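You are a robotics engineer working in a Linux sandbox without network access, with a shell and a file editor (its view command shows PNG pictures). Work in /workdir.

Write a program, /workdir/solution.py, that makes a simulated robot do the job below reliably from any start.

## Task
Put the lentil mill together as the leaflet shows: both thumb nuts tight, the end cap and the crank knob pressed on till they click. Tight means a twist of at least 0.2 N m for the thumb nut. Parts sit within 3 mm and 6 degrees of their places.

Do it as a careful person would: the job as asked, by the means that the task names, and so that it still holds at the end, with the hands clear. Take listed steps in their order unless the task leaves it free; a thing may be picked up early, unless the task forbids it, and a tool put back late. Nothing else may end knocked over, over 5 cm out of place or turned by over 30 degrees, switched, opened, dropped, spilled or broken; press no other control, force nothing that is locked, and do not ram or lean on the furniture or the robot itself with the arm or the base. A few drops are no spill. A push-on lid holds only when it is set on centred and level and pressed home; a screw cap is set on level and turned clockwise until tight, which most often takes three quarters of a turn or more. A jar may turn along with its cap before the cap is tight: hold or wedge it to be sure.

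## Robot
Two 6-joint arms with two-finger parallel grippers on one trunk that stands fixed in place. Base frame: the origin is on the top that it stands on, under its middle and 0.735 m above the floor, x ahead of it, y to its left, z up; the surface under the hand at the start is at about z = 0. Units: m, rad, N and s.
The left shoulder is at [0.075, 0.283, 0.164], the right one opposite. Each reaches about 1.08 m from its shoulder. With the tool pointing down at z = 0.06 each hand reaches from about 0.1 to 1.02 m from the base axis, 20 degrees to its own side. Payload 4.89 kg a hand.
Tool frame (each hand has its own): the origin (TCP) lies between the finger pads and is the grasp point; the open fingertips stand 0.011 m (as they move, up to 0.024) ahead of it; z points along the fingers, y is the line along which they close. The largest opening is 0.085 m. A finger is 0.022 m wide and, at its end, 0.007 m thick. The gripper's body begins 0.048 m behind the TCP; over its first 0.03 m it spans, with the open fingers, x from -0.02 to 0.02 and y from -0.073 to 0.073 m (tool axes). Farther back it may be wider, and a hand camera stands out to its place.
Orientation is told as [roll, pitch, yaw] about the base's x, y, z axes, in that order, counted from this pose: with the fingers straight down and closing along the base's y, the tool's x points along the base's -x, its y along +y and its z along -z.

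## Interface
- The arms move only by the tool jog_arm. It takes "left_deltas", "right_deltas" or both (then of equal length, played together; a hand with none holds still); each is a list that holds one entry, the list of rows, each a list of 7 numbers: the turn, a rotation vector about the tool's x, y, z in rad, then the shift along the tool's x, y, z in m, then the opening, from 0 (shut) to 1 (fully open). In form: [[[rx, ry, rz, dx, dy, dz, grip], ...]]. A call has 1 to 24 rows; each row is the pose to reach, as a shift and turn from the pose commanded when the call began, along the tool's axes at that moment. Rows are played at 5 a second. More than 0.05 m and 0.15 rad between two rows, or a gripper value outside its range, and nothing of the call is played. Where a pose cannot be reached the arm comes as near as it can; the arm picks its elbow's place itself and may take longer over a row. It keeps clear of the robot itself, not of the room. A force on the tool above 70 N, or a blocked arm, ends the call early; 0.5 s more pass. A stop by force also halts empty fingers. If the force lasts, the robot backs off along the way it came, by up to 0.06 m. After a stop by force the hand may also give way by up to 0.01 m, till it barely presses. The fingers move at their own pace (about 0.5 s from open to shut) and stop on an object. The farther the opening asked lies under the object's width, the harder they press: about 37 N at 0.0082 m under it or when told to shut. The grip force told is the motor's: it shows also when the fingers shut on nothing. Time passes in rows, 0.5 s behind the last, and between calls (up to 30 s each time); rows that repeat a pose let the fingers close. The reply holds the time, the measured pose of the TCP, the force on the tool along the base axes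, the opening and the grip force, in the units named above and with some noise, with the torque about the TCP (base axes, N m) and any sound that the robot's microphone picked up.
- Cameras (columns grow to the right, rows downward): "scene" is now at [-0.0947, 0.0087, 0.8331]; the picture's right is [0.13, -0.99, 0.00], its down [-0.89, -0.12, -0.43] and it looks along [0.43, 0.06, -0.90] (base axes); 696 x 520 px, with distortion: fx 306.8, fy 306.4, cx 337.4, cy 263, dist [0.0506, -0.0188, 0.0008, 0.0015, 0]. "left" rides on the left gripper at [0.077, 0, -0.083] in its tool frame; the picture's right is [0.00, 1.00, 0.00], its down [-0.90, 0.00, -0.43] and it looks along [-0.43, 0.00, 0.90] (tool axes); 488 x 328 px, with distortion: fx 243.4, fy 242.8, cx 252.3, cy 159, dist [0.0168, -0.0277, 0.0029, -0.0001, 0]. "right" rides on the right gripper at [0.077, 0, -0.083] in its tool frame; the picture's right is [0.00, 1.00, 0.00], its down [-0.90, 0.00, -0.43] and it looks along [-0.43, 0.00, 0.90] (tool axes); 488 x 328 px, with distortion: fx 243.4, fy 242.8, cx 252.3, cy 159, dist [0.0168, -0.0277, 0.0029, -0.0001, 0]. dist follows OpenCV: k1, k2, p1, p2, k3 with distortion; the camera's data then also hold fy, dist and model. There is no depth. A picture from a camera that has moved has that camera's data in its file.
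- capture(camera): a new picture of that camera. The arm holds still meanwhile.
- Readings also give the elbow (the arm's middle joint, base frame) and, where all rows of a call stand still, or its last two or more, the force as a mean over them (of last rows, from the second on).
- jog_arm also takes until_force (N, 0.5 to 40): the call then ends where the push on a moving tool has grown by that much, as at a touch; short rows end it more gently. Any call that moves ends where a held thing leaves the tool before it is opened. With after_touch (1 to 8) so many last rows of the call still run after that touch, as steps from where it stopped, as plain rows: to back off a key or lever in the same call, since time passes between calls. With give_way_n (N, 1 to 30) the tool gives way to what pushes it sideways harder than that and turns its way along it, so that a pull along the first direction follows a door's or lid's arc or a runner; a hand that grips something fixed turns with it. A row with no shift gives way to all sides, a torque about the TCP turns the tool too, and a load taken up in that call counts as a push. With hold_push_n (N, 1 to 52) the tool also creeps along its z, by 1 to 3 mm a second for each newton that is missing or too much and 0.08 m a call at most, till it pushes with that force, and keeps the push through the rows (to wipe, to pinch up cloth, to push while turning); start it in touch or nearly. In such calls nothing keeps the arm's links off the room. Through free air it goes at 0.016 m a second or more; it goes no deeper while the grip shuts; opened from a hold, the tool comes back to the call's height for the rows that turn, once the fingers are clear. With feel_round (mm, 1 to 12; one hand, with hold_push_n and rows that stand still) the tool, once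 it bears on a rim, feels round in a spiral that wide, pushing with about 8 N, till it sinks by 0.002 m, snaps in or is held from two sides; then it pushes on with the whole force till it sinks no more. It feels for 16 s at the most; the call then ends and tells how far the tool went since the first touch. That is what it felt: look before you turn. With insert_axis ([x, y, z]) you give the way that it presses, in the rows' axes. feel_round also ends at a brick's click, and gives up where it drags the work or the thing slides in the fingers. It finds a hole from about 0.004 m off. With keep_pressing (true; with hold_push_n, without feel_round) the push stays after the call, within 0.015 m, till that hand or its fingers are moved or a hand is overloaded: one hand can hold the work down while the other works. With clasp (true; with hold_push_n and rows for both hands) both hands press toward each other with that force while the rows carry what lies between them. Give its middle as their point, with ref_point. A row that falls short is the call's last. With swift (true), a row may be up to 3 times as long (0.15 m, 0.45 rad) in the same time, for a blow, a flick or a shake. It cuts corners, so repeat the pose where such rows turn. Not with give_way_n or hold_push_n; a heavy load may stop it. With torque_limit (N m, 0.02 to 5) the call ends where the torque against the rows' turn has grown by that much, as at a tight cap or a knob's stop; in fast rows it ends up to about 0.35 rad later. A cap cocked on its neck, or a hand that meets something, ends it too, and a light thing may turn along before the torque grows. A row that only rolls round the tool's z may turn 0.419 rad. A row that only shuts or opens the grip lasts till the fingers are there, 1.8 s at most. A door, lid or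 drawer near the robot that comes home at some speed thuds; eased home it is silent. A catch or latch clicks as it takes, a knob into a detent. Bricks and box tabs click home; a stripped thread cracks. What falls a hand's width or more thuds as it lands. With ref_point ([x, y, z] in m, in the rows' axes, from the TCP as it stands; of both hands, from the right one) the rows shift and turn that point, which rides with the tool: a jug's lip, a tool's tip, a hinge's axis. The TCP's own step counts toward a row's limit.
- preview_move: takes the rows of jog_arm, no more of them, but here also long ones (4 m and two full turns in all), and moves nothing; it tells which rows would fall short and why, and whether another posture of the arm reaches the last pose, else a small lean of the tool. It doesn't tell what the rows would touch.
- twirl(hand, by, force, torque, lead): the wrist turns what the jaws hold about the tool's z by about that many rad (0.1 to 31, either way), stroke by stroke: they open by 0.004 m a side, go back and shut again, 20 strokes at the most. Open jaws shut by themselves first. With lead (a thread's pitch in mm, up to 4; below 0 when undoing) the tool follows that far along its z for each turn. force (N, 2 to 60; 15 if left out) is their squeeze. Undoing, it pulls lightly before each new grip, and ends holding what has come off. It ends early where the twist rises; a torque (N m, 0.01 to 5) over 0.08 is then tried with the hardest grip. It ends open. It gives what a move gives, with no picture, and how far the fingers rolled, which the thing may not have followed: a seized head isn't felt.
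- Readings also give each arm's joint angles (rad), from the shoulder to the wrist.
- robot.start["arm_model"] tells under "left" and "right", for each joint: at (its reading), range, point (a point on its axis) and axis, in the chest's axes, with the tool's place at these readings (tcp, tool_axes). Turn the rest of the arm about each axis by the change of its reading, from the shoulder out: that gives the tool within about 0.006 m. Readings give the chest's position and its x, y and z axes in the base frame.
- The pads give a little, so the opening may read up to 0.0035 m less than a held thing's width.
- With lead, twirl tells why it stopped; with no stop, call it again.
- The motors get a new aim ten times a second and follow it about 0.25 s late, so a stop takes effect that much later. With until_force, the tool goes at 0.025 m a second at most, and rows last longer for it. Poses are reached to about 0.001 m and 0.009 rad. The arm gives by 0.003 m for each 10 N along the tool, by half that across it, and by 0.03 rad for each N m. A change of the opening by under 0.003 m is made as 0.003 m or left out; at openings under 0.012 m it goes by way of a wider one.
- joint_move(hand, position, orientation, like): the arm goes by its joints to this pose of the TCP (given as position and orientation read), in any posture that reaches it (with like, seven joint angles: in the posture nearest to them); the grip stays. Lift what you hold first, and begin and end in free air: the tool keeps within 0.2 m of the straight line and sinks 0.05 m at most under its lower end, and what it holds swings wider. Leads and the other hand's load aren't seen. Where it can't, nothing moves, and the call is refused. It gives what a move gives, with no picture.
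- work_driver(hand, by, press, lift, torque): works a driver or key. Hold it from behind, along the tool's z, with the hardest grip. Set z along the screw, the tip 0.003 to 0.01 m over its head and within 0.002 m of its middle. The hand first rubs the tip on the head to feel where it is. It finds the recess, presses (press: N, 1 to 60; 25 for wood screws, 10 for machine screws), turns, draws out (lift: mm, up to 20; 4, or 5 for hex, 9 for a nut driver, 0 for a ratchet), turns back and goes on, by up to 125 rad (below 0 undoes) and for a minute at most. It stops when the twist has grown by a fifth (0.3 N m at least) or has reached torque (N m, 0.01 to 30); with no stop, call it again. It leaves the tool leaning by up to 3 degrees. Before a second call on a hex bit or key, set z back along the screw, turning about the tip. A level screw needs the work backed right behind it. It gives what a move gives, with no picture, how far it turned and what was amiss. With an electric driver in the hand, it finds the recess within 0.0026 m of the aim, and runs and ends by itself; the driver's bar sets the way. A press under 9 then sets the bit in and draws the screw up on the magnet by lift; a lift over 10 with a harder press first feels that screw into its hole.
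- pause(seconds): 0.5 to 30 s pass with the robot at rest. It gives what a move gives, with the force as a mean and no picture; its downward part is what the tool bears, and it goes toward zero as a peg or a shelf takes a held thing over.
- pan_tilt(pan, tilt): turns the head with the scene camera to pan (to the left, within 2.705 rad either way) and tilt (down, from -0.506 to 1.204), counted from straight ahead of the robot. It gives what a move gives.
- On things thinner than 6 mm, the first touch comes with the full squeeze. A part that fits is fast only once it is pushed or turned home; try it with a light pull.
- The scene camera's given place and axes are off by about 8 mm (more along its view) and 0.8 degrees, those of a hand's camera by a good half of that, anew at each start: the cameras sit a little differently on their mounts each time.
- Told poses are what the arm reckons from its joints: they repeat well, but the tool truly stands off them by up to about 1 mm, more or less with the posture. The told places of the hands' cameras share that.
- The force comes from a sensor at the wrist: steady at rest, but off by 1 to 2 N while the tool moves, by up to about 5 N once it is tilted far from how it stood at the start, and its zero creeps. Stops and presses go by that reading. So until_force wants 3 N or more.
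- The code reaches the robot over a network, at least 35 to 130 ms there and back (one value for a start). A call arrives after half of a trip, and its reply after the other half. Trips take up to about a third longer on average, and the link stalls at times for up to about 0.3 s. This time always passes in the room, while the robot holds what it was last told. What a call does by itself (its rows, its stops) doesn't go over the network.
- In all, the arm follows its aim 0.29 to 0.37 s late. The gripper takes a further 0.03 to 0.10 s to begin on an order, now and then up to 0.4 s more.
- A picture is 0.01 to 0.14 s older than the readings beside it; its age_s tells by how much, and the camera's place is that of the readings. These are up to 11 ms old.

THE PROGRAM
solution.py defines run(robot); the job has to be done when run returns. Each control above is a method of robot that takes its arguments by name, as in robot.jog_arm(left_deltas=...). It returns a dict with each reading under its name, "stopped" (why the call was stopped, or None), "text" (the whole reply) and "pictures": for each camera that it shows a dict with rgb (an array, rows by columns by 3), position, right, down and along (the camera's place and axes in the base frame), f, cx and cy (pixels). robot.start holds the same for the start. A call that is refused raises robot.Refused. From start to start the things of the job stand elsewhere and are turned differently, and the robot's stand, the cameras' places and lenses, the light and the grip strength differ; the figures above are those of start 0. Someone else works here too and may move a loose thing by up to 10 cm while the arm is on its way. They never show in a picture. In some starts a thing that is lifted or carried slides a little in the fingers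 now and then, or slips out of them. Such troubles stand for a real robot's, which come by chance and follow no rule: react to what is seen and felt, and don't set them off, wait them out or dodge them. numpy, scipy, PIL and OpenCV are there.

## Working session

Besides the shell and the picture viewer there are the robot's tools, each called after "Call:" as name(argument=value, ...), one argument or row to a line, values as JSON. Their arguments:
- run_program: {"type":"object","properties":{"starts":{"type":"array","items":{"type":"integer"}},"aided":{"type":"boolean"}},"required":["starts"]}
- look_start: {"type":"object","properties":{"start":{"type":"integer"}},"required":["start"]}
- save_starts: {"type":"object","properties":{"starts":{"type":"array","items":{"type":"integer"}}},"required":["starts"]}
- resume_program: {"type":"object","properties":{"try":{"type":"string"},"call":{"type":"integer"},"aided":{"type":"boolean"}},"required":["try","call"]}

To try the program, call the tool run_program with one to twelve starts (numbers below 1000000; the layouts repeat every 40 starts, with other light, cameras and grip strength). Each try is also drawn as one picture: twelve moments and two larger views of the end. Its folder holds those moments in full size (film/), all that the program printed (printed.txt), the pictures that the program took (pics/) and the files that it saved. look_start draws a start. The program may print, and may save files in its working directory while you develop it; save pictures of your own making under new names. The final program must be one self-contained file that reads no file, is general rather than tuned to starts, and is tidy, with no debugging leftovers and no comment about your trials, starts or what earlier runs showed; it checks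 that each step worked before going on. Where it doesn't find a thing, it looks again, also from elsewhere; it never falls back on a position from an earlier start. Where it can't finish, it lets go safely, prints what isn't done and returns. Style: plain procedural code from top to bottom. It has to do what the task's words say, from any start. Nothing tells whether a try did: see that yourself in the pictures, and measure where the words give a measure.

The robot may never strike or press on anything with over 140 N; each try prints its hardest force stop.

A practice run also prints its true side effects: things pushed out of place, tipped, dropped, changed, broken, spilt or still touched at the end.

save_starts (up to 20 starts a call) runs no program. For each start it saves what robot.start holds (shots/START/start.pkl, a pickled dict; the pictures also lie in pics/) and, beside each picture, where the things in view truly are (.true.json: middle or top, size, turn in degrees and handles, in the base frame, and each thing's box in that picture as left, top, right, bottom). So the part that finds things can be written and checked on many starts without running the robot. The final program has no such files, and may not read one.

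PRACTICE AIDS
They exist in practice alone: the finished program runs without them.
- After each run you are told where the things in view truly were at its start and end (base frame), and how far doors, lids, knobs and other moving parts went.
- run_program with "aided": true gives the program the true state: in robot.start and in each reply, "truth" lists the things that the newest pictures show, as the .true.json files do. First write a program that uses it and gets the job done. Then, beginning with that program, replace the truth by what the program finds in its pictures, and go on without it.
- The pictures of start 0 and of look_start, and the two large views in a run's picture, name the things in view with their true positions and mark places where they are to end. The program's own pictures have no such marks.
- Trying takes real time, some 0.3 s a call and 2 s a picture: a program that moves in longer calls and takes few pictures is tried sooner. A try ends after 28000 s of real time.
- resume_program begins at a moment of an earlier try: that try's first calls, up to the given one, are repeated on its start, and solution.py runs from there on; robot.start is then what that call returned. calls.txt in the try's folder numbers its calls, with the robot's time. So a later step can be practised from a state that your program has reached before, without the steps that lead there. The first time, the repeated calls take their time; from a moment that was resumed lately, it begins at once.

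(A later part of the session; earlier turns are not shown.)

```bash
cd /workdir && cat dev/45_look.py dev/46_find.py dev/47_survey.py
```

```text
# ---------------------------------------------------------------------------------------------
# Looking with the hand cameras
# ---------------------------------------------------------------------------------------------

def view_poses(point, azimuths, tilt, distance):
    """Tool poses whose camera looks at a point, leaning back from straight down by tilt."""
    return (shift(*point) @ turn("z", azimuths) @ turn("y", -tilt) @ DOWN @ shift(z=-distance)
            @ turn("z", math.pi / 2) @ inverse(CAMERA))


def look_at(hand, point, distances, tilts, cost_of=None, skip=(), opening=FULL_OPENING):
    """A picture of a point from a free place that is quick to get to and costs little, or None."""
    poses = np.concatenate([view_poses(point, np.radians(np.arange(0, 360, 15)), tilt, distance)
                            for distance in distances for tilt in tilts])
    eyes, skip = (poses @ CAMERA)[:, :3, 3], [*skip, *things_at([point], -0.002)]
    joints, fits = joints_for(hand, poses)
    cost = 0.3 * np.abs(joints - joint_angles(hand)).max(axis=1) + 3 * np.linalg.norm(eyes - point, axis=1)
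    cost += whim(len(cost)) + (cost_of(unit(eyes - point), joints) if cost_of else 0)
    usable = (pose for pose in poses[np.argsort(np.where(fits, cost, np.inf))[:fits.sum()]]
              if not behind_things(np.array([point]), (pose @ CAMERA)[:3, 3], skip)[0]
              and is_free(hand, pose) and hand_gap(pose[None], opening)[0] > 0.012)
    for pose in itertools.islice(usable, 5):
        if (path := way_to(hand, pose)) is not None:
            follow(hand, path)
            if now.opening[hand] != opening:
                set_grip(hand, opening)
            return take_view(hand)
    return None


def look(point, *options, **named):
    """A picture of a point, taken by whichever hand can."""
    for hand in hands_for(point):
        if view := look_at(hand, point, *options, **named):
            return view
    raise Failed("neither camera can get a view")


def apart_from(views, point):
    """A cost for viewing directions that is high near those of the given views."""
    taken = [unit(view.told[:3, 3] - point) for view in views]
    return lambda directions, _: sum(8 * np.maximum(0, directions @ other - 0.8) for other in taken)


def calibrate(views):
    """Finds how the cameras sit on their mounts, together with the pose of the body."""
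    shape, pose, mounts = MODELS["body"], now.things["body"], dict(now.mount)

    def mounted(values):
        return {camera: mount @ nudge(values[6 * k + 6:]) for k, (camera, mount) in enumerate(mounts.items())}

    def sightings(values):
        body, mount = moved(shape, pose, values[:6]), mounted(values)
        return [(view, "body", inverse(view.told @ mount[view.camera]) @ body) for view in views]

    errors = {camera: np.array([0.008, 0.008, 0.008, 0.004, 0.004, 0.008]) * (1 if camera in HANDS else 1.6)
              for camera in mounts}
    spread = np.concatenate([[1e-4, 1e-4, 0.03, 0.02, 0.02, 3e-4], *errors.values()])
    values, share = fit_edges(sightings, spread, (40, 20, 10, 6, 4, 3, 2, 1.5))
    now.things["body"], now.mount = moved(shape, pose, values[:6]), mounted(values)
    return share


def body_views(hand):
    """Pictures of the body with the wrist turned well apart."""
    top = apply(now.things["body"], [0, 0, 0.06])
    views = [look_at(hand, top, [distance, distance + 0.025, distance + 0.05], [tilt - 0.15, tilt],
                     lambda _, joints: 2 * np.abs(joints[:, 5] - spin), skip=["body", *now.seated])
             for spin, tilt, distance in ((-1.6, 0.3, 0.22), (0, 0.75, 0.25), (1.6, 0.3, 0.22))]
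    return [view for view in views if view]


def settled(name, pose, views):
    """The pose of a loose part in the views, set down level if it rests on the table or a board."""
    pose, share = refine(name, pose, views, [0.1, 0.1, 0.1, 0.003, 0.003, 0.003])
    shape = model_of(name)
    rests = np.concatenate([alike(name, rest) for rest in shape.rests])
    rest = rests[(rests[:, 2, :3] @ pose[2, :3]).argmax()]
    fall = Rotation.align_vectors([[0, 0, 1]], [pose[:3, :3] @ rest[2, :3]])[0].as_rotvec()
    level = moved(shape, pose, [*fall, 0, 0, 0])
    if np.linalg.norm(fall) < 0.0035 / shape.radius:
        low = apply(level, shape.corners)[:, 2].min()
        floors = [shift(z=floor + 0.0003 - low) @ level for floor in sorted((0, BOARD_TOP), key=lambda z: abs(z - low))]
        level = min(floors, key=lambda trial: round(abs(hovering(name, trial)), 3))
        level, level_share = refine(name, level, views, [0.002, 0.002, 0.1, 0.002, 0.002, 0.0003], (4, 3, 2, 1.5))
        if level_share > share - (0.12 if abs(rest[2, 2]) > 0.999 else 0.04):
            return level, level_share
    return pose, share


# ---------------------------------------------------------------------------------------------
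# Finding loose parts
# ---------------------------------------------------------------------------------------------

# How readily a part lies other than upright, where that is more than for the rest.
TOPPLES = {"knob": 1.0, "sleeve": 0.9, "nut": 0.9, "cap": 0.9}


def likeness(name, pose, views):
    """How well a part at this pose agrees with the views in outline and in colour, from 0 to 1."""
    shape = model_of(name)
    share = refine(name, pose, views, [1e-4] * 6, (1.5,))[1]
    points, colours, shown = apply(pose, shape.inside), [], 0.0
    for view in views:
        camera = camera_pose(view)
        seen = points[shows(view, points) & ~behind_things(points, camera[:3, 3], [name])]
        column, row = to_pixels(view, apply(inverse(camera), seen)).round().astype(int).T
        colours += list(colour_map(view, kind_of(name))[row, column])
        local = inverse(camera) @ pose
        part, whole = (drawn(view, shape, local, numbers)[2].sum()
                       for numbers in (outline(view, name, local), facing(shape, inverse(local)[:3, 3])))
        shown += part / (whole + 1e-9)
    likely = math.exp(-(max(0, abs(hovering(name, pose)) - 0.002) / 0.008) ** 2) * min(1, shown / 0.7) ** 2
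    if set(things_at(points, 0.003)) - {name, "holder", *boards()}:
        likely *= 0.4
    if alike(name, pose)[:, 2, 2].max() < 0.7:
        likely *= TOPPLES.get(kind_of(name), 0.7)
    return merit(share, np.mean(colours)) * likely if colours else 0.0


def fit_from(name, pose, views, reaches=(6, 4, 3, 2, 2, 1.5)):
    """Refines a guess at the pose of a loose part and gives it with its likeness."""
    views = [view for view in views if shows(view, apply(pose, model_of(name).inside)).any()]
    pose, _ = refine(name, pose, views, [0.15, 0.15, 0.15, 0.005, 0.005, 0.003], reaches)
    return pose, likeness(name, pose, views)


def polished(name, pose, score, views):
    """Tries whether a part suits the views better when it is tilted, turned, raised or upended."""
    shape = model_of(name)
    for _ in range(3):
        trials = [moved(shape, pose, [0.25 * math.cos(way), 0.25 * math.sin(way), 0, 0, 0, 0]) for way in range(6)]
        trials += [pose @ shift(z=2 * shape.middle[2]) @ turn("x", math.pi)] * (not shape.reversible)
        trials += list(pose @ turn("z", np.radians([15, 30, 45]))) * (shape.symmetry == 6)
        eye = camera_pose(views[-1])[:3, 3] - apply(pose, shape.middle)
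        trials += [shift(*eye * (floor - apply(pose, shape.corners)[:, 2].min()) / eye[2]) @ pose for floor in (0, BOARD_TOP)]
        better = max((fit_from(name, trial, views, (4, 3, 2, 1.5)) for trial in trials), key=lambda fit: fit[1])
        gain = better[1] - score
        if gain > 0:
            pose, score = better
        if gain < 0.02:
            break
    return pose, score


def best_fit(name, views, wanted, tipped=False, guesses=()):
    """The pose at which a part suits the views best, and its likeness there."""
    kind = kind_of(name)
    others = [other for other in now.things if other != name and kind_of(other) not in ("board", "holder")]
    others += ["holder"] * ("holder" in now.things and name != "spindle")
    found = [search(kind, view, covered(view, others), wanted, tipped) for view in views]
    guesses = list(guesses)
    for group in zip(*found):
        entries = sorted(itertools.chain(*group), key=lambda entry: -entry[0])
        guesses += [pose for k, (_, pose) in enumerate(entries)
                    if not any(is_same(kind, pose, other, 0.004, 0.3) for _, other in entries[:k])][:10]
    fits = [fit_from(name, pose, views) for pose in guesses]
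    return polished(name, *max(fits, key=lambda fit: fit[1]), views) if fits else (None, 0.0)


def middle_of(name):
    return apply(now.things[name], model_of(name).middle)


def on_table(point):
    return 0.0 < point[0] < BACK_WALL and abs(point[1] - now.table_middle) < TABLE_WIDTH / 2


def close_up(name, earlier=()):
    """A picture of a part from near by, and from another side than the earlier ones."""
    point, distances = middle_of(name), model_of(name).radius + np.array([0.14, 0.17, 0.21, 0.26])
    cost_of = apart_from(earlier, point)
    return look(point, distances, [0.3, 0.55, 0.8], lambda ways, joints: cost_of(ways, joints) + abs(ways[:, 2] - 0.8),
                skip=[name])


def whereabouts(name):
    """Gives the poses where a part may be: its last one, then what pictures of the table show."""
    places = [(x, now.table_middle + y, 0) for x in (0.14, 0.31, 0.48) for y in np.arange(-0.5, 0.51, 0.2)]
    last = middle_of(name) if name in now.things else middle_of("body")
    if name in now.things and last[2] < model_of(name).radius + 0.02:
        yield now.things[name]
    for place in [(*last[:2], 0), *sorted(places, key=lambda place: np.linalg.norm(place - last))]:
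        now.things.pop(name, None)
        try:
            view = look(place, [0.3, 0.35, 0.42], [0, 0.3, 0.6], lambda ways, _: -3 * ways[:, 2],
                        skip=list(now.things), opening=0.0)
        except Failed:
            continue
        pose, score = best_fit(name, [view], on_table, tipped=True)
        log("seek", name, score)
        if score > 0.3:
            yield pose


def inspect(name):
    """Finds a loose part afresh in two close pictures, and gives them."""
    for guess in whereabouts(name):
        now.things[name], views = guess, []
        for _ in range(4):
            point = middle_of(name)
            views = [*views[-1:], close_up(name, views[-1:])]
            pose, score = best_fit(name, views, lambda spot: np.linalg.norm(spot - point) < 0.05, True, [now.things[name]])
            scores = [likeness(name, pose, [view]) for view in views]
            log("inspect", name, score, *scores, step_between(now.things[name], pose) * 1000)
            if score < 0.25:
                break
            now.things[name] = pose
            if len(views) == 2 and score > 0.35 and min(scores) > 0.25:
                now.things[name] = settled(name, pose, views)[0]
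                return views
    raise Failed(f"the {name} is not to be found")


def move_mill(pose):
    """Notes a new pose of the body, and with it those of the parts on it."""
    for name in now.seated:
        now.things[name] = pose @ inverse(now.things["body"]) @ now.things[name]
    now.things["body"] = pose


# ---------------------------------------------------------------------------------------------
# The first look round
# ---------------------------------------------------------------------------------------------

def floor_grid(xs, ys):
    return np.stack(np.meshgrid(xs, ys, [0.0]), axis=-1).reshape(-1, 3)


def table_middle(view, about):
    """How far to the left the table's middle lies: where most of what shows has the table's tint."""
    near = floor_grid(np.arange(-0.04, 0.15, 0.01), np.arange(-0.3, 0.3, 0.01))
    wood = np.median(tints(view, near[shows(view, near)]), axis=0)
    xs, ys = np.arange(-0.06, 0.74, 0.01), np.arange(-1.1, 1.1, 0.005)
    points = floor_grid(xs, ys)
    votes = np.where(np.abs(tints(view, points) - wood) @ [1, 1] < 0.17, 1, -0.3) * shows(view, points)
    fit = ndimage.uniform_filter1d(votes.reshape(len(ys), -1).mean(axis=1), round(TABLE_WIDTH / 0.005), mode="constant")
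    return ys[np.where(np.abs(ys - about) < 0.12, fit, -1).argmax()]


def spot_body():
    """Finds the body roughly with the scene camera, and gives the picture that shows it."""
    for pan in (None, 0.0, 0.4, -0.4):
        if pan is not None:
            record(now.robot.pan_tilt(pan=pan, tilt=1.1))
        scene, fits = take_view("scene"), [(None, 0.0)]
        for _, pose in search("body", scene, covered(scene, []), lambda point: 0.1 < point[0] < 0.55, count=10)[0]:
            pose = shift(z=-pose[2, 3]) @ pose
            fits.append(refine("body", pose, [scene], [1e-4, 1e-4, 0.1, 0.015, 0.015, 0.002], (8, 6, 4, 3, 2)))
        pose, share = max(fits, key=lambda fit: fit[1])
        log("body", share)
        if share > 0.35:
            move_mill(pose)
            return scene
    raise Failed("the body of the mill is not to be seen")


def table_tint(views):
    """The tint of the bare table in one camera's views: the commonest one among the warm ones."""
    points = floor_grid(np.arange(0, 0.72, 0.01), now.table_middle + np.arange(-0.66, 0.66, 0.01))
    found = np.vstack([tints(view, points[shows(view, points)]) for view in views])
    warmth = found @ [1, -1]
    return np.median(found[warmth > np.percentile(warmth, 55)], axis=0)


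def find_footprints(views):
    """Finds the leaflet and the two boards: rectangles where the pictures do not show the bare table."""
    pitch = 0.004
    xs, ys = np.arange(0, 0.76, pitch), now.table_middle + np.arange(-0.68, 0.68, pitch)
    points = floor_grid(xs, ys)
    strange = np.full((len(views), len(points)), np.inf)
    for row, view in zip(strange, views):
        seen = shows(view, points)
        row[seen] = np.abs(tints(view, points[seen]) - now.tint[view.camera]).sum(axis=1)
    strange = np.sort(strange, axis=0)[np.isfinite(strange).sum(axis=0) // 2 % len(views), np.arange(len(points))]
    strange = (np.minimum(strange / 0.25 - 1, 1) * np.isfinite(strange)).reshape(len(ys), -1)
    x, y, _ = (points - [0, now.table_middle, 0]).T.reshape(3, len(ys), -1)
    around = floor_grid(*[np.arange(-65, 66) * pitch] * 2)
    for name, place, turns in (("leaflet", (x > 0.55) & (np.abs(y) < 0.25), range(-110, -69, 2)),
                               ("board 1", y > 0.15, range(0, 180, 2)), ("board 2", y < -0.15, range(0, 180, 2))):
        shape, fits = model_of(name), []
        for angle in np.radians(turns):
            outside = (np.abs(apply(turn("z", -angle), around)) - shape.bounds[0][1])[:, :2].max(axis=1)
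            kernel = np.where(outside < -0.016, 0.2, -np.sign(outside) * (outside < 0.016)).reshape(131, 131)
            scores = np.where(place, cv2.filter2D(strange, -1, kernel, borderType=cv2.BORDER_CONSTANT), -np.inf)
            fits.append((scores.max(), shift(*points[scores.argmax()]) @ turn("z", angle) @ shift(*-shape.middle[:2])))
        pose = max(fits, key=lambda fit: fit[0])[1]
        fits = [refine(name, shift(y=y) @ pose, views, [1e-4, 1e-4, 0.05, 0.01, 0.01, 3e-4], (8, 6, 4, 3, 2))
                for y in (np.arange(-3, 4) * 0.012 if name == "leaflet" else [0])]
        now.things[name], share = max(fits, key=lambda fit: fit[1])
        log(name, share)


def find_parts(views):
    """Finds the parts in the views, the big ones first, so that they cannot be taken for small ones."""
    for name in ("hopper", "drawer", "crank", "spindle", "ring", "cone", "knob", "nut 1", "nut 2", "cap", "sleeve"):
        holders = [now.things["board 1"] @ shift(x, 0, BOARD_TOP) for x in (-0.08, 0.08)] * (name == "spindle")
        hand = "left" if name in ("drawer", "spindle", "cone", "ring") else "right"
        for seeing in ([view for view in views if view.camera == hand][:4], views):
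            pose, score = best_fit(name, seeing, on_table, guesses=holders)
            if score > 0.35:
                now.things[name] = pose
                break
        log(name, score)
        if name == "spindle" and name in now.things:
            now.things["holder"] = shift(*pose[:2, 3], BOARD_TOP)


def survey():
    """Finds the room, the body, how the cameras sit, and the parts."""
    now.things, now.mount = {}, {camera: np.eye(4) for camera in (*HANDS, "scene")}
    now.table_middle = table_middle(spot_body(), now.things["body"][1, 3])
    clear_hands()
    record(now.robot.pan_tilt(pan=math.atan2(now.table_middle, 0.5), tilt=1.1))
    views = [take_view("scene")]
    for hand, side in (("right", -1), ("left", 1)):
        now.tag = 'survey'  # DEV
        views += filter(None, [look_at(hand, (x, now.table_middle + side * y, 0), [0.32, 0.35], [0],
                                       lambda _, joints: abs(joints[:, 5]), skip=["body"], opening=0.0)
                               for x, y in ((0.44, 0.38), (0.25, 0.38), (0.25, 0.13), (0.44, 0.13))])
        now.tag = 'body'  # DEV
        views += body_views(hand)
        park(hand)
    if calibrate([view for view in views if shows(view, middle_of("body"))[0]]) < 0.45:
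        raise Failed("the pictures of the body do not agree")
    now.table_middle = table_middle(views[0], now.things["body"][1, 3])
    now.tint = {camera: table_tint([view for view in views if view.camera == camera]) for camera in now.mount}
    find_footprints(views)
    find_parts(views[1:])
    now.surveyed = True
    for name in SEATS:
        if name not in now.things:
            inspect(name)
```

```bash
cd /workdir && cat dev/50_grasp.py dev/60_handle.py
```

```text
# ---------------------------------------------------------------------------------------------
# Choosing grasps
# ---------------------------------------------------------------------------------------------

APPROACH = 0.045
LIFTS = [shift(z=0.012), shift(z=0.04)]


def jaw_opening(width):
    return min(FULL_OPENING, width + 0.014)


@functools.cache
def grasps_of(kind):
    """All ways to hold a kind of part: the tool's poses in its frame, the widths, and costs.

    The cost grows as the pads cover less of the part's sides.
    """
    grasps = []
    for number, spot in enumerate(MODELS[kind].grips):
        u, v = np.meshgrid(*(np.linspace(-half, half, 15) for half in spot.half))
        touches = np.c_[u.ravel(), np.zeros(u.size), v.ravel()]
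        tip = fingertip(spot.width)
        spheres = [hand_spheres(spot.width), hand_spheres(jaw_opening(spot.width))]
        for tilt, depth, aside in itertools.product(spot.tilts, (-2, -0.5, 1, 2.5, 4, 6, 9, 13), (-7, -3.5, 0, 3.5, 7)):
            local = turn("y", math.radians(tilt)) @ DOWN @ shift(x=aside * MM, z=depth * MM - tip)
            on_pad = apply(inverse(local), touches)
            on_pad = on_pad[(np.abs(on_pad[:, 0]) < 0.0095) & (on_pad[:, 2] < tip - 0.0005) & (on_pad[:, 2] > tip - 0.03)]
            reach = 3.5 * np.linalg.norm(on_pad.std(axis=0)) if len(on_pad) > 1 else 0
            if reach < 0.004:
                continue
            tools = spot.frames @ local
            free = np.min([thing_gap(placed(tools @ shift(z=-back), spheres[back > 0]), kind, np.eye(4))
                           for back in (0, 0.001, 0.015)], axis=0) > -0.0008
            cost = 0.012 / min(reach, 0.016) + abs(on_pad[:, 0].mean()) / 0.015 + number
            grasps += [(tool, spot.width, cost) for tool in tools[free]]
    return tuple(map(np.array, zip(*grasps)))


def clearance_cost(hand, name, poses, width, moves):
    """What it costs to close or open the hand at these poses; infinite where it does not fit.

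    The empty hand comes and goes along its own axis; with the part it makes the moves.
    """
    cost, keep, least = np.full(len(poses), np.inf), np.arange(len(poses)), np.full(len(poses), 0.004)
    stations = [(np.eye(4), back, jaw_opening(width)) for back in (0, 0.015, APPROACH)]
    for move, back, opening in [(np.eye(4), 0, width), *stations, *[(move, 0, width) for move in moves]]:
        if len(keep):
            trial = move @ poses[keep] @ shift(z=-back)
            least = np.minimum(least, hand_gap(trial, opening, [name]))
            good = least > 0.0012
            if back == APPROACH or opening == width:
                spare = arm_gap(hand, trial[good], [name])
                least[good] = np.minimum(least[good], 0.0006 + spare / 4)
                good[good] = spare > 0.003
            keep, least = keep[good], least[good]
    cost[keep] = 0.001 / least - 0.25
    return cost


def posture_cost(hand, poses, width):
    """Low for a tool that points down with the wrist in mid range; infinite if it is in the table."""
    cost, spheres = np.full(len(poses), np.inf), hand_spheres(width)
    keep = np.flatnonzero(poses[:, 2, 2] < 0.1)
    for outer in (spheres[spheres[:, 3] == 0], spheres[spheres[:, 3] > 0.005]):
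        keep = keep[(poses[keep, 2, :3] @ outer[:, :3].T + poses[keep, 2, 3:] - outer[:, 3]).min(axis=1) > 0.0012]
    joints, fits = joints_for(hand, poses[keep])
    cost[keep] = 0.5 * (1 + poses[keep, 2, 2]) + 0.08 * joints[:, 5] ** 2 + 0.3 * (joints[:, 4] - math.pi / 2) ** 2
    cost[keep[~fits]] = np.inf
    return cost


def best_stance(hand, name, poses, tools, widths, moves):
    """For each grasp, the least that it costs at any of these poses of the part, and that pose."""
    least, which = np.full(len(tools), np.inf), np.zeros(len(tools), int)
    for width in np.unique(widths):
        alike_wide = np.flatnonzero(widths == width)
        for some in np.array_split(alike_wide, math.ceil(len(alike_wide) / 250)):
            rough = np.array([posture_cost(hand, pose @ tools[some], width) for pose in poses])
            for row, cost in zip(np.argsort(rough, axis=0), np.sort(rough, axis=0)):
                hopeful = cost < least[some] - 0.1
                if not hopeful.any():
                    break
                numbers, row = some[hopeful], row[hopeful]
                cost = cost[hopeful] + clearance_cost(hand, name, poses[row] @ tools[numbers], width, moves)
                better = cost < least[numbers]
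                least[numbers[better]], which[numbers[better]] = cost[better], row[better]
    return least, poses[which]


def holds_on(hand, name, pose):
    """Those grasps by which a hand can take a part up from a pose, the best ones first."""
    tools, widths, costs = grasps_of(kind_of(name))
    cost, stances = best_stance(hand, name, alike(name, pose), tools, widths, LIFTS)
    cost += costs + 2 * whim(len(cost))
    order = np.argsort(cost)[:np.isfinite(cost).sum()]
    return inverse(pose) @ stances[order] @ tools[order], widths[order], cost[order]


def choose_grasp(hand, name, holds, goals, moves):
    """The best of the holds that takes a part to one of the goals, with that goal; or None.

    The moves are changes of pose, in the base frame, that the part must be free to make from its goal.
    """
    best = None
    for first in range(0, len(holds[0]) if len(goals) else 0, 100):
        tools, widths, costs = (column[first:first + 100] for column in holds)
        if best and best.cost < costs[0] + 0.2:
            break
        cost, stances = best_stance(hand, name, goals, tools, widths, moves)
        k = (cost + costs).argmin()
        if cost[k] + costs[k] < (best.cost if best else np.inf):
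            best = SimpleNamespace(hand=hand, tool=tools[k], width=widths[k], cost=cost[k] + costs[k], goal=stances[k])
    return best


# ---------------------------------------------------------------------------------------------
# Picking up, setting aside and fetching
# ---------------------------------------------------------------------------------------------

def has_hold(hand, width):
    return abs(now.reading[hand + "_gripper_width"] + 0.0012 - width) < 0.0035


def back_off(hand, width):
    """Opens the fingers from a thing of this width and draws them back."""
    now.load[hand] = None
    set_grip(hand, jaw_opening(width))
    go_straight(hand, tool_pose(hand) @ shift(z=-APPROACH), 0.5)


def close_in(hand, goal, width):
    """Moves the open fingers round a thing of this width and shuts them on it."""
    go_straight(hand, goal @ shift(z=-0.03))
    if not feel_to(hand, goal, 6, 0.004):
        set_grip(hand, 0.0)
        log("grip", now.reading[hand + "_gripper_width"], now.reading[hand + "_gripper_force"])
        if has_hold(hand, width):
            return
    back_off(hand, width)
    raise Failed("the fingers did not get their hold")


def pick(name, grasp, views):
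    """Takes a part up, after a last look at it from just above."""
    hand = grasp.hand
    travel(hand, now.things[name] @ grasp.tool @ shift(z=-APPROACH))
    set_grip(hand, jaw_opening(grasp.width))
    view = take_view(hand)
    pose, _ = settled(name, now.things[name], [*views, view])
    share = refine(name, pose, [view], [0.02, 0.02, 0.02, 0.0005, 0.0005, 0.0005], (2, 1.5))[1]
    log("pregrasp", name, hand, share, step_between(now.things[name], pose) * 1000, "tool", (pose @ grasp.tool)[:3, 2], grasp.width, grasp.cost)
    if share < 0.2 and shows(view, apply(pose, model_of(name).inside)).mean() > 0.6:
        raise Failed(f"the {name} is no longer where it was")
    now.things[name] = pose
    close_in(hand, pose @ grasp.tool, grasp.width)
    now.load[hand] = SimpleNamespace(name=name, in_hand=inverse(grasp.tool), width=grasp.width, way_out=None)
    go_straight(hand, LIFTS[-1] @ tool_pose(hand), 0.4)


def carrying(hand, pose):
    """The pose of the tool at which the part in it has this one."""
    return pose @ inverse(now.load[hand].in_hand)


def in_front_of_slot(points, margin):
    x, y, _ = apply(inverse(now.things["body"]), points).T
    return (np.abs(x) < 0.05 + margin) & (-0.19 - margin < y) & (y < 0)


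def free_spots(name):
    """A few level places with much room round them, well apart, as poses."""
    reach = model_of(name).radius + 0.015
    points = floor_grid(np.arange(0.2, 0.47, 0.02), now.table_middle + np.arange(-0.42, 0.43, 0.02))
    cost = np.where(in_front_of_slot(points, reach), np.inf, np.linalg.norm(points - middle_of(name), axis=1))
    spheres = np.c_[points + [0, 0, 0.03], np.full(len(points), 0.08)][:, None]
    room = np.full(len(points), 0.13)
    for other, pose in now.things.items():
        if other in boards():
            outside = off_edge(other, points)
            points[outside < 0, 2] = BOARD_TOP
            cost[np.abs(outside) < reach] = np.inf
        elif other != name:
            room = np.minimum(room, thing_gap(spheres, other, pose) + 0.08)
    cost += np.where(room > reach, 12 * (0.13 - room), np.inf) + np.abs(points[:, 0] - 0.34) + whim(len(points))
    spots = []
    while len(spots) < 6 and np.isfinite(cost.min()):
        spots.append(shift(*points[cost.argmin()]))
        cost[np.linalg.norm(points - spots[-1][:3, 3], axis=1) < 0.1] = np.inf
    return spots


def places_for(name):
    """Gives sets of poses in which a part can be left for later, those nearest to upright first."""
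    shape, spots = model_of(name), free_spots(name)
    rests = sorted(shape.rests, key=lean)
    if name == "spindle":
        rests = rests[1:]
        if "holder" in now.things:
            yield now.things["holder"] @ turn("z", np.radians(np.arange(0, 360, 15)))
    for rest, spot in itertools.product(rests, spots):
        variants = alike(name, rest)[::1 if lean(rest) > 0.1 else shape.symmetry]
        yield np.concatenate([spot @ turn("z", angle) @ variants for angle in np.radians(np.arange(0, 360, 30))])


def set_down(hand, pose):
    """Brings the part in a hand to a pose on the table and lets go of it."""
    tool = carrying(hand, pose)
    travel(hand, LIFTS[-1] @ tool)
    go_straight(hand, shift(z=0.018) @ tool, 0.5)
    feel_to(hand, shift(z=-0.004) @ tool, 3, 0.0012)
    jog(hand, [shift(z=0.0006) @ now.aim[hand]])
    back_off(hand, now.load[hand].width)


def set_aside(name, views, is_handy=lambda pose: True):
    """Moves a part to a free place where it lies handy, as nearly upright as can be; tells whether it could."""
    for hand in hands_for(middle_of(name)):
        holds = holds_on(hand, name, now.things[name])
        for goals in places_for(name):
            while grasp := choose_grasp(hand, name, holds, goals, LIFTS):
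                if is_handy(grasp.goal):
                    log("aside", name, hand, grasp.goal[:3, 3], lean(now.things[name]), lean(grasp.goal))
                    pick(name, grasp, views)
                    set_down(hand, grasp.goal)
                    return True
                goals = goals[goals[:, :3, 2] @ grasp.goal[:3, 2] < 0.6]
    return False


def put_back(hand):
    """Gets rid of the part in a hand: on a free place if it can, else straight below."""
    load = now.load[hand]
    if load.way_out is not None:
        feel_to(hand, load.way_out, 20, 0.004)
        load.way_out = None
    hold = inverse(load.in_hand)[None], np.array([load.width]), np.zeros(1)
    for goals in places_for(load.name):
        grasp = choose_grasp(hand, load.name, hold, goals, LIFTS)
        if grasp and way_to(hand, LIFTS[-1] @ carrying(hand, grasp.goal)) is not None:
            return set_down(hand, grasp.goal)
    feel_to(hand, shift(z=-middle_of(load.name)[2]) @ now.aim[hand], 4, 0.003)
    back_off(hand, load.width)


def loose_parts():
    return [name for name in SEATS if name in now.things and name not in now.seated]


def fetch(name, seat, moves):
    """Picks a part up in such a way that it can go to a seat, moving it or its neighbours first if need be.

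    Seat and moves are told in the body's frame. Gives the hand, and the seat as the part will lie in it.
    """
    def grasp_from(pose, hand):
        body = now.things["body"]
        return choose_grasp(hand, name, holds_on(hand, name, pose), alike(name, body @ seat), body @ moves @ inverse(body))

    def is_handy(pose):
        return any(grasp_from(pose, hand) for hand in HANDS)

    def turns_over(pose):
        return abs(lean(pose) - lean(now.things[name])) > 0.5

    for _ in range(5):
        views = inspect(name)
        for hand in hands_for(middle_of(name)):
            if grasp := grasp_from(now.things[name], hand):
                pick(name, grasp, views)
                return hand, inverse(now.things["body"]) @ grasp.goal
        clear_hands()
        gaps = {other: np.linalg.norm(middle_of(other) - middle_of(name)) - model_of(other).radius
                for other in loose_parts() if other != name}
        neighbours = [other for other in sorted(gaps, key=gaps.get) if gaps[other] < 0.07]
        if not (set_aside(name, views, is_handy) or set_aside(name, views, turns_over)
                or any(set_aside(other, inspect(other)) for other in neighbours)):
            break
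    raise Failed(f"there is no way to take hold of the {name}")
```

```bash
cd /workdir && cat dev/70_steps.py; cat dev/x_lib.py dev/x_run.py dev/x_res.py
```

```text
# ---------------------------------------------------------------------------------------------
# Fitting parts to the mill
# ---------------------------------------------------------------------------------------------

# How far above its seat a part is clear of the mill, and how far above it the fingers let go.
CLEAR = {"spindle": 0.035, "cone": 0.11, "ring": 0.12, "hopper": 0.095, "nut": 0.03, "sleeve": 0.055,
         "crank": 0.045, "knob": 0.035, "cap": 0.032}
LET_GO = {"cone": 0.005, "nut": 0.0065}
HUB = SEATS["crank"] @ shift(z=0.006)


def dipped(angle):
    """The move, in the body's frame, of the crank as its far end dips."""
    return HUB @ turn("y", angle) @ inverse(HUB)


def seat_of(name):
    """Where a part ends up in the body's frame; the crank hangs a little on the spindle."""
    return dipped(0.07) @ SEATS[name] if name in ("crank", "knob") else SEATS[name]


def mill_seen(view):
    """The pose of the mill in a view; as it was if too little shows. Notes when it is not there."""
    body = now.things["body"]
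    if len(outline(view, "body", inverse(camera_pose(view)) @ body)) < 50:
        return body
    fits = [refine("body", body, [view], [0.002, 0.002, 0.01, 0.003, 0.003, 0.001], reaches)
            for reaches in ((5, 3, 2, 1.5), (16, 6, 4, 3, 2, 1.5))]
    pose, share = fits[1] if fits[1][1] > fits[0][1] + 0.03 else fits[0]
    log("mill", share, step_between(body, pose) * 1000)
    if share < 0.25:
        now.mill_lost = True
        raise Failed("the mill is no longer where it was")
    return pose


def study_mill(view):
    move_mill(mill_seen(view))


def find_mill():
    clear_hands()
    spot_body()
    views = body_views(next(hands_for(middle_of("body"))))
    pose, share = refine("body", now.things["body"], views, [1e-4, 1e-4, 0.03, 0.01, 0.01, 0.002], (20, 10, 6, 4, 3, 2, 1.5))
    if share < 0.35:
        raise Failed("the mill is not to be found")
    move_mill(pose)
    now.mill_lost = False


def load_seen(hand, views, tilting):
    """The pose at which the part in a hand shows best, and its share there.

    It may have slid between the pads, most readily downward, and if tilting is set also turned.
    """
    load, tool = now.load[hand], tool_pose(hand)
    pads = tool @ shift(z=fingertip(load.width) - 0.006) @ turn("y", math.atan2(-tool[2, 0], -tool[2, 2]))
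    local = inverse(pads) @ now.things[load.name]
    spread = [0.01, 0.1, 0.02, 0.002, 0.001, 0.003] if tilting else [0.01, 0.01, 0.01, 0.0004, 0.001, 0.003]
    fits = []
    for angle, drop in itertools.product((0, -0.12, 0.12, -0.3, 0.3) if tilting else [0], (0, 0.004, 0.008)):
        pose, share = refine(load.name, pads @ nudge([0, angle, 0, 0, 0, drop]) @ local, views, spread,
                             (6, 4, 3, 2, 1.5), pads)
        slide = step_between(pads, pose @ inverse(local))
        fits.append((pose, share - 0.3 * abs(slide[1]) - 8 * np.linalg.norm(slide[3:])))
    pose, share = max(fits, key=lambda fit: fit[1])
    log("load", load.name, len(views), tilting, share, step_between(pads, pose @ inverse(local)) * 1000)
    return pose, share


def note_hold(hand, pose):
    load = now.load[hand]
    load.in_hand, now.things[load.name] = inverse(tool_pose(hand)) @ pose, pose


def watch(hand):
    """Finds how the part lies in a hand with the help of the other hand's camera."""
    load, other = now.load[hand], other_hand(hand)
    views, closing = [take_view(hand)], tool_pose(hand)[:3, 1]
    aside = 0.75 if model_of(load.name).radius > 0.03 else 0.3
    own = apart_from(views, middle_of(load.name))
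    study_mill(views[0])
    if view := look_at(other, middle_of(load.name), [0.18, 0.22, 0.26, 0.3, 0.36], [0.9, 1.15, 1.4],
                       lambda ways, joints: 3 * np.abs(np.abs(ways @ closing) - aside) + own(ways, joints)):
        view.told = now.things["body"] @ inverse(mill_seen(view)) @ view.told
        views.append(view)
        park(other)
    level, tilted = (load_seen(hand, views, tilting) for tilting in (False, True))
    pose, share = tilted if tilted[1] > level[1] + 0.03 else level
    if share < 0.2:
        raise Failed(f"the {load.name} is not to be seen in the fingers")
    note_hold(hand, pose)


def hover(hand, pose):
    """Carries a part to a pose in the body's frame, and makes sure of the mill and of the hold there."""
    travel(hand, carrying(hand, now.things["body"] @ pose))
    view = take_view(hand)
    study_mill(view)
    level, tilted = (load_seen(hand, [view], tilting) for tilting in (False, True))
    if level[1] < 0.28 or tilted[1] > level[1] + 0.1:
        watch(hand)
    else:
        note_hold(hand, level[0])


def slide_in(hand, goal, way_out):
    """Moves a part from way_out to a goal, both in the body's frame, and feels about where it sticks."""
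    load, axis = now.load[hand], unit((way_out - goal)[:3, 3])
    slack = 0.003 if kind_of(load.name) == "nut" else 0.004
    sides = np.linalg.svd(axis[None])[2][1:]
    feints = [shift(*radius * np.array([math.cos(way), math.sin(way)]) @ sides)
              for radius in (0.0009, 0.002) for way in np.radians([0, 180, 60, 240, 120, 300])]
    if load.name in ("cone", "crank"):
        feints = [*turn("z", np.radians([8, -8, 16, -16, 25, -25])), *feints[:6], *turn("z", np.radians([4, -4, 30]))]

    def tool_at(feint, height):
        return carrying(hand, now.things["body"] @ shift(*axis * height) @ feint @ goal)

    def short_by():
        return (inverse(now.things["body"]) @ now.things[load.name] - goal)[:3, 3] @ axis

    def push(feint, height):
        feel_to(hand, tool_at(feint, height), 5, 0.002)
        log("push", load.name, short_by() * 1000, force_on(hand))
        return short_by() < max(slack, height + 0.005)

    if hand_gap(tool_at(np.eye(4), 0)[None], load.width, [load.name])[0] < -0.002:
        raise Failed(f"the {load.name} has slid too far in the fingers")
    go_straight(hand, tool_at(np.eye(4), (way_out - goal)[:3, 3] @ axis), 0.5)
    load.way_out = now.aim[hand]
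    if push(np.eye(4), -0.004):
        return
    jog(hand, [tool_at(np.eye(4), short_by() + 0.003)])
    watch(hand)
    stuck = max(0.0, short_by() - 0.003)
    for feint in [np.eye(4), *feints]:
        go_straight(hand, tool_at(feint, stuck + 0.003), 0.5)
        if push(feint, max(-0.004, stuck - 0.009)) and (stuck < 0.005 or push(shift(*feint[:3, 3]), -0.004)):
            return
        if short_by() < stuck - 0.004:
            stuck = short_by()
        jog(hand, [tool_at(feint, stuck + 0.003)])
    raise Failed(f"the {load.name} does not go in")


def note_seated(name, seat):
    now.things[name] = now.things["body"] @ seat
    if name not in now.seated:
        now.seated.append(name)


def is_at(name, seat, hand=None):
    """Whether pictures show a part at a seat: first that of the hand as it stands, then two more."""
    known, views = now.things.get(name), []
    now.things[name] = now.things["body"] @ seat
    try:
        for number in range(3):
            views.append(take_view(hand) if hand and not number else close_up(name, views))
            study_mill(views[-1])
            pose, share = refine(name, now.things["body"] @ seat, views[-1:], [0.02, 0.02, 0.04, 0.001, 0.001, 0.002])
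            miss = step_between(now.things["body"] @ seat, pose)
            log("at", name, share, miss * 1000)
            if share > 0.33 and np.linalg.norm(miss[3:]) < 0.003 and np.linalg.norm(miss[:2]) < 0.1:
                return True
            if share < 0.15 and not hand:
                break
        return False
    finally:
        if known is not None:
            now.things[name] = known


def leave_on(hand, seat):
    """Lets go of a part on the mill and checks that it sits there."""
    name = now.load[hand].name
    back_off(hand, now.load[hand].width)
    if not is_at(name, seat, hand):
        raise Failed(f"the {name} does not sit in its place")
    note_seated(name, seat)


def start_drawer():
    """Sets the drawer half way into its slot."""
    half_in = shift(y=-0.045) @ SEATS["drawer"]
    if now.attempt and is_at("drawer", half_in):
        return note_seated("drawer", half_in)
    for name in loose_parts():
        if name != "drawer" and in_front_of_slot(middle_of(name)[None], model_of(name).radius)[0]:
            set_aside(name, inspect(name))
    moves = np.array([shift(y=-0.016), shift(y=-0.052), shift(0, -0.06, 0.02)])
    hand, goal = fetch("drawer", shift(z=0.002) @ half_in, moves)
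    hover(hand, moves[-1] @ goal)
    go_straight(hand, carrying(hand, now.things["body"] @ shift(z=0.002) @ moves[1] @ goal), 0.5)
    feel_to(hand, shift(z=-0.008) @ now.aim[hand], 3, 0.0008)
    goal[2, 3] = (inverse(now.things["body"]) @ now.things["drawer"])[2, 3] + 0.0008
    log("plate", goal[2, 3] * 1000, force_on(hand))
    slide_in(hand, goal, moves[1] @ goal)
    leave_on(hand, shift(y=0.003) @ half_in)


def push_drawer():
    """Pushes the drawer home by its knob with the side of the shut fingers."""
    body = now.things["body"]
    knob = inverse(body) @ now.things["drawer"] @ shift(0, -0.0256, 0.024)
    home = -0.05 - 0.0256 - 0.011
    pushers = [shift(0, 0, knob[2, 3]) @ turn("y", slant) @ turn("z", way) @ DOWN @ shift(z=0.009 - fingertip(0))
               for slant in np.radians([0, 20, -20, 40, -40]) for way in (math.pi / 2, -math.pi / 2)]
    for hand in hands_for(middle_of("drawer")):
        for pusher in pushers:
            start, end = body @ shift(y=knob[1, 3] - 0.019) @ pusher, body @ shift(y=home + 0.004) @ pusher
            poses = np.array([start @ shift(z=-APPROACH), start, end, end @ shift(z=-APPROACH)])
            if hand_gap(poses, 0.0, ["drawer"]).min() > 0.002 and arm_gap(hand, poses).min() > 0.003:
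                set_grip(hand, 0.0)
                travel(hand, poses[0])
                feel_to(hand, start, 6, 0.004)
                feel_to(hand, end, 8, 0.003)
                left_out = home - (inverse(body) @ tool_pose(hand))[1, 3]
                log("drawer left out", left_out * 1000)
                note_seated("drawer", shift(y=-left_out * (left_out > 0.0045)) @ SEATS["drawer"])
                go_straight(hand, body @ shift(0, -0.004, 0) @ inverse(body) @ tool_pose(hand))
                go_straight(hand, now.aim[hand] @ shift(z=-APPROACH))
                if left_out > 0.0045:
                    raise Failed("the drawer is not shut")
                return
    raise Failed("neither hand can get at the drawer")


def put_on(name):
    """Sets a part on the mill from above."""
    kind = kind_of(name)
    seat = shift(z=LET_GO["nut"]) @ seat_of(name) if kind == "nut" else seat_of(name)
    if now.attempt and is_at(name, seat):
        return note_seated(name, seat)
    above = LET_GO.get(kind, 0.0)
    moves = np.array([shift(z=share * (CLEAR[kind] - above)) for share in (0.3, 1)])
    hand, goal = fetch(name, shift(z=above) @ SEATS[name], moves)
    hover(hand, moves[-1] @ goal)
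    slide_in(hand, shift(z=0.003 * (name == "cone")) @ goal, moves[-1] @ goal)
    jog(hand, [shift(z=0.0005) @ now.aim[hand]])
    leave_on(hand, seat)


def roll(hand, angle, sink=0.0, **options):
    """Turns the tool about its own axis while it sinks; tells whether a limit ended that."""
    count = math.ceil(abs(angle) / 0.4)
    return play(hand, np.arange(1, count + 1)[:, None] / count * [0, 0, angle, 0, 0, sink], **options)


def spin_of(hand):
    """How far the wrist is rolled about the tool's axis."""
    return joint_angles(hand)[5] * (1 if hand == "right" else -1)


def tighten(name):
    """Runs a nut down its stud with long strokes of the wrist, then twists it tight."""
    width, turns = MODELS["nut"].grips[0].width, turn("z", np.radians(np.arange(0, 360, 10)))
    grip_pose = SEATS[name] @ shift(z=0.0175 + fingertip(width)) @ DOWN
    for hand in hands_for(middle_of(name)):
        poses = now.things["body"] @ grip_pose @ turns
        spins = joints_for(hand, poses)[0][:, 5]
        if arm_gap(hand, poses[np.abs(spins) < 2.8]).min() > 0:
            break
    else:
        raise Failed(f"neither hand can turn the {name}")
    grip_pose = grip_pose @ turns[np.abs(spins - np.clip(joint_angles(hand)[5], -2.0, 2.0)).argmin()]
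    travel(hand, now.things["body"] @ grip_pose @ shift(z=-APPROACH))
    set_grip(hand, jaw_opening(width))
    study_mill(take_view(hand))
    close_in(hand, now.things["body"] @ grip_pose, width)
    try:
        turned, feed = 0.0, 0.001
        while turned < 32 and not now.attempt:
            angle = min(33 - turned, 2.7 - spin_of(hand))
            turned += angle
            stiff = roll(hand, angle, feed + angle / (2 * math.pi) * MM, torque_limit=0.15)
            set_grip(hand, width + 0.009)
            roll(hand, (-2.7 if turned < 32 and not stiff else 0.0) - spin_of(hand), -feed)
            set_grip(hand, width - 0.007)
            feed = 0.0
            if stiff:
                break
        log("turned", turned)
        tight = any("torque" in (record(now.robot.twirl(hand=hand, by=20, force=15, torque=0.3, lead=1.0))["stopped"] or "")
                    for _ in range(3))
    finally:
        now.aim[hand] = tool_pose(hand)
        back_off(hand, width)
    if not tight or not is_at(name, SEATS[name], hand):
        raise Failed(f"the {name} is not tight")
    note_seated(name, SEATS[name])


def crank_seen(views):
    """The pose of the crank in the body's frame, as the views show it."""
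    body = now.things["body"]
    fits = [refine("crank", body @ turn("z", angle) @ inverse(body) @ now.things["crank"], views,
                   [0.015, 0.015, 0.1, 0.0005, 0.0005, 0.0005], pivot=body @ HUB) for angle in (0, -0.1, 0.1, -0.25, 0.25)]
    pose, share = max(fits, key=lambda fit: fit[1])
    log("crank", share, step_between(body @ seat_of("crank"), pose) * 1000)
    if share < 0.25:
        raise Failed("the crank is not to be seen")
    now.things["crank"] = pose
    return inverse(body) @ pose


def press_on(name):
    """Presses the knob or the cap on till it clicks. Under the knob the crank dips, and the hand goes along."""
    now.heard = ""
    moves = np.array([shift(z=0.3 * CLEAR[name]), *[dipped(0.27)] * (name == "knob"), shift(z=CLEAR[name])])
    hand, goal = fetch(name, seat_of(name), moves)
    hover(hand, moves[-1] @ goal)
    if name == "knob":
        goal = crank_seen([take_view(hand)]) @ inverse(seat_of("crank")) @ goal
    slide_in(hand, goal @ shift(z=0.002), goal @ shift(z=CLEAR[name]))
    body, rest = now.things["body"], now.aim[hand]
    pose, path, unloaded = inverse(body) @ now.things[name], [rest], force_on(hand)
    while "snap" not in now.heard and len(path) < 26 and (force_on(hand) - unloaded)[2] < 30:
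        dips = name == "knob" and len(path) < 14
        pose = dipped(0.02) @ pose @ shift(z=-0.0005) if dips else pose @ shift(z=-0.0012)
        path.append(carrying(hand, body @ pose))
        jog(hand, straight(path[-2], path[-1], 0.001)[1:])
        log("press", name, force_on(hand) - unloaded, step_between(body @ goal, now.things[name]) * 1000, now.heard)
    jog(hand, [*path[::-2], rest])
    if "snap" not in now.heard or "pop" in now.heard:
        raise Failed(f"the {name} did not click")
    leave_on(hand, goal)


def point_crank():
    """Turns the crank by its knob till it points along the body, as on the leaflet."""
    for _ in range(3):
        views = [close_up("crank")]
        views.append(close_up("crank", views))
        study_mill(views[-1])
        crank = crank_seen(views)
        note_seated("knob", crank @ inverse(SEATS["crank"]) @ SEATS["knob"])
        if abs(heading(crank)) < 0.025:
            return
        body = now.things["body"]
        swing = body @ turn("z", -heading(crank)) @ inverse(body)
        for hand in hands_for(middle_of("knob")):
            holds = holds_on(hand, "knob", now.things["knob"])
            if grasp := choose_grasp(hand, "knob", holds, (swing @ now.things["knob"])[None], []):
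                travel(hand, now.things["knob"] @ grasp.tool @ shift(z=-APPROACH))
                set_grip(hand, jaw_opening(grasp.width))
                close_in(hand, now.things["knob"] @ grasp.tool, grasp.width)
                feel_to(hand, swing @ now.aim[hand], 10)
                back_off(hand, grasp.width)
                now.things["crank"] = swing @ now.things["crank"]
                break
    raise Failed("the crank does not stay along the body")


# ---------------------------------------------------------------------------------------------
# The job
# ---------------------------------------------------------------------------------------------

def empty_hands():
    for hand in HANDS:
        now.aim[hand] = tool_pose(hand)
        if load := now.load[hand]:
            set_grip(hand, 0.0)
            if now.reading[hand + "_gripper_width"] > load.width - 0.005:
                put_back(hand)
            else:
                back_off(hand, load.width)


def persist(step, *arguments):
    """Tries a step till it works, a few times at most; tells whether it did."""
    for now.attempt in range(6):
        try:
            empty_hands()
            if now.mill_lost:
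                find_mill()
            step(*arguments)
            return True
        except (Failed, now.robot.Refused) as trouble:
            print(f"{step.__name__} {' '.join(arguments)}: {trouble}")
    return False


STEPS = [(survey,), (start_drawer,), (push_drawer,), (put_on, "spindle"), (put_on, "cone"), (put_on, "ring"),
         (put_on, "hopper"), (put_on, "nut 1"), (tighten, "nut 1"), (put_on, "nut 2"), (tighten, "nut 2"),
         (put_on, "sleeve"), (put_on, "crank"), (press_on, "knob"), (press_on, "cap"), (point_crank,)]


def begin(robot):
    vars(now).update(
        robot=robot, reading=dict(robot.start), heard="", chance=np.random.default_rng(0), attempt=0,
        opening=dict.fromkeys(HANDS, FULL_OPENING), load=dict.fromkeys(HANDS), parked=set(), things={}, seated=[],
        tint={"scene": np.zeros(2)}, table_middle=0.0, surveyed=False, mill_lost=False)
    now.aim = {hand: tool_pose(hand) for hand in HANDS}


def run(robot):
    begin(robot)
    for number, step in enumerate(STEPS):
        if not persist(*step):
            print("Not done:", ", ".join(" ".join([left.__name__, *names]) for left, *names in STEPS[number:]))
            break
    now.mill_lost = False
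    persist(clear_hands)
import pickle,time,os
np.set_printoptions(precision=2,suppress=True,linewidth=200,legacy='1.25')
SH=[]; TR={}; CALLS=[0]
NAMES={'mill body':'body','flour drawer':'drawer','mill spindle':'spindle','grinding cone':'cone','grinding ring':'ring','mill hopper':'hopper','spacer sleeve':'sleeve','mill crank':'crank','thumb nut':'nut','spindle end cap':'cap','wooden crank knob':'knob','lentil mill leaflet':'leaflet','mill parts board':'board'}
def log(*a):
    with open('log.txt','a') as f: print('[%d %.0fs]'%(CALLS[0],now.reading['clock']),*[('%.4g'%x if isinstance(x,float) else x) for x in a],file=f)
def from_truth():
    now.things={}; cnt={}
    for i,t in enumerate(TR.values()):
        k=NAMES[t['name']]; cnt[k]=cnt.get(k,0)+1
        now.things[k+' %d'%cnt[k] if k in('nut','board') else k]=shift(*t['centre'])@turn('z',np.radians(t['yaw']))@turn('x',np.radians(t['tilt']) if t['tilt']>40 else 0)@shift(*-MODELS[k].middle)@shift(z=-0.0075 if t['size'][2]==0.025 else 0)
class Spy:
    """counts calls, keeps pictures and truth"""
    def __init__(s,r): s.r=r; s.start=r.start; s.Refused=r.Refused
    def __getattr__(s,k):
        f=getattr(s.r,k)
        def g(**kw):
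            CALLS[0]+=1; r=f(**kw)
            if k=='capture':
                cam=kw['camera']
                SH.append(dict(tag=getattr(now,'tag',''),call=CALLS[0],cam=cam,pic=r['pictures'][cam],truth=r.get('truth'),things=dict(now.things),mount=dict(now.mount),tint=dict(now.tint),middle=now.table_middle,seated=list(now.seated),load={h:l and dict(vars(l)) for h,l in now.load.items()},reading={k:v for k,v in now.reading.items() if k not in('pictures','truth','text','arm_model')}))
                pickle.dump(SH.pop(),open('shots.pks','ab'))
            elif 'short' in r.get('text','') or 'fell' in r.get('text',''): log('  <short>',k,[l[:300] for l in r['text'].split('\n') if 'short' in l or 'fell' in l])
            elif r.get('stopped') and 'as was asked;' not in r['stopped'] or r.get('heard') or k=='twirl': log('  <%s>'%k,r.get('stopped'),r.get('heard'),r.get('fingers rolled'))
            return r
        return g
def checkpoint(tag):
    pickle.dump((CALLS[0],{k:v for k,v in vars(now).items() if k not in('robot','reading')}),open(f'cp_{tag}.pkl','wb')); log('checkpoint',tag,'cpu %.0f'%time.process_time())
def restore(robot,path):
    CALLS[0],d=pickle.load(open(path,'rb')); vars(now).update(d); now.robot=Spy(robot); now.reading=dict(robot.start); now.reading.update(robot.pause(seconds=0.5)); CALLS[0]+=1
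def force(h): return np.array(now.reading[h+'_force'])
def rel(name): return step_between(now.things['body']@SEATS[name],now.things[name])*1000

def init(robot): begin(Spy(robot))
import builtins
def print(*a,**k):
    if 'file' in k: return builtins.print(*a,**k)
    log('!!',*a)
_run,_persist=run,persist
def persist(step,*a):
    now.tag=tag='_'.join([step.__name__,*a]).replace(' ','')
    def guarded(*a):
        try: return step(*a)
        except (Failed,now.robot.Refused): raise
        except Exception as e:
            import traceback; log('CRASH',traceback.format_exc()[-900:]); raise Failed('crash')
    guarded.__name__=step.__name__
    ok=_persist(guarded,*a)
    if ok: checkpoint(tag)
    else: builtins.print('FAILED',tag)
    return ok
def run(robot): _run(Spy(robot))
def run(robot):
    """continues from the checkpoint whose clock matches robot.start"""
    import glob
    best=None
    for line in open('/workdir/resume.txt').read().split():
        run_,tag=line.split(':')
        clock=[float(l.split()[1][:-2]) for l in open(f'/workdir/runs/{run_}/log.txt') if 'checkpoint '+tag+' ' in l][0]
        if abs(clock-robot.start['clock'])<1.5: best=run_,tag
    restore(robot,'/workdir/runs/%s/cp_%s.pkl'%best)
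    tags=['_'.join([s[0].__name__,*s[1:]]).replace(' ','') for s in STEPS]
    for step in STEPS[tags.index(best[1])+1:]:
        if not persist(*step): break
    persist(clear_hands)
```

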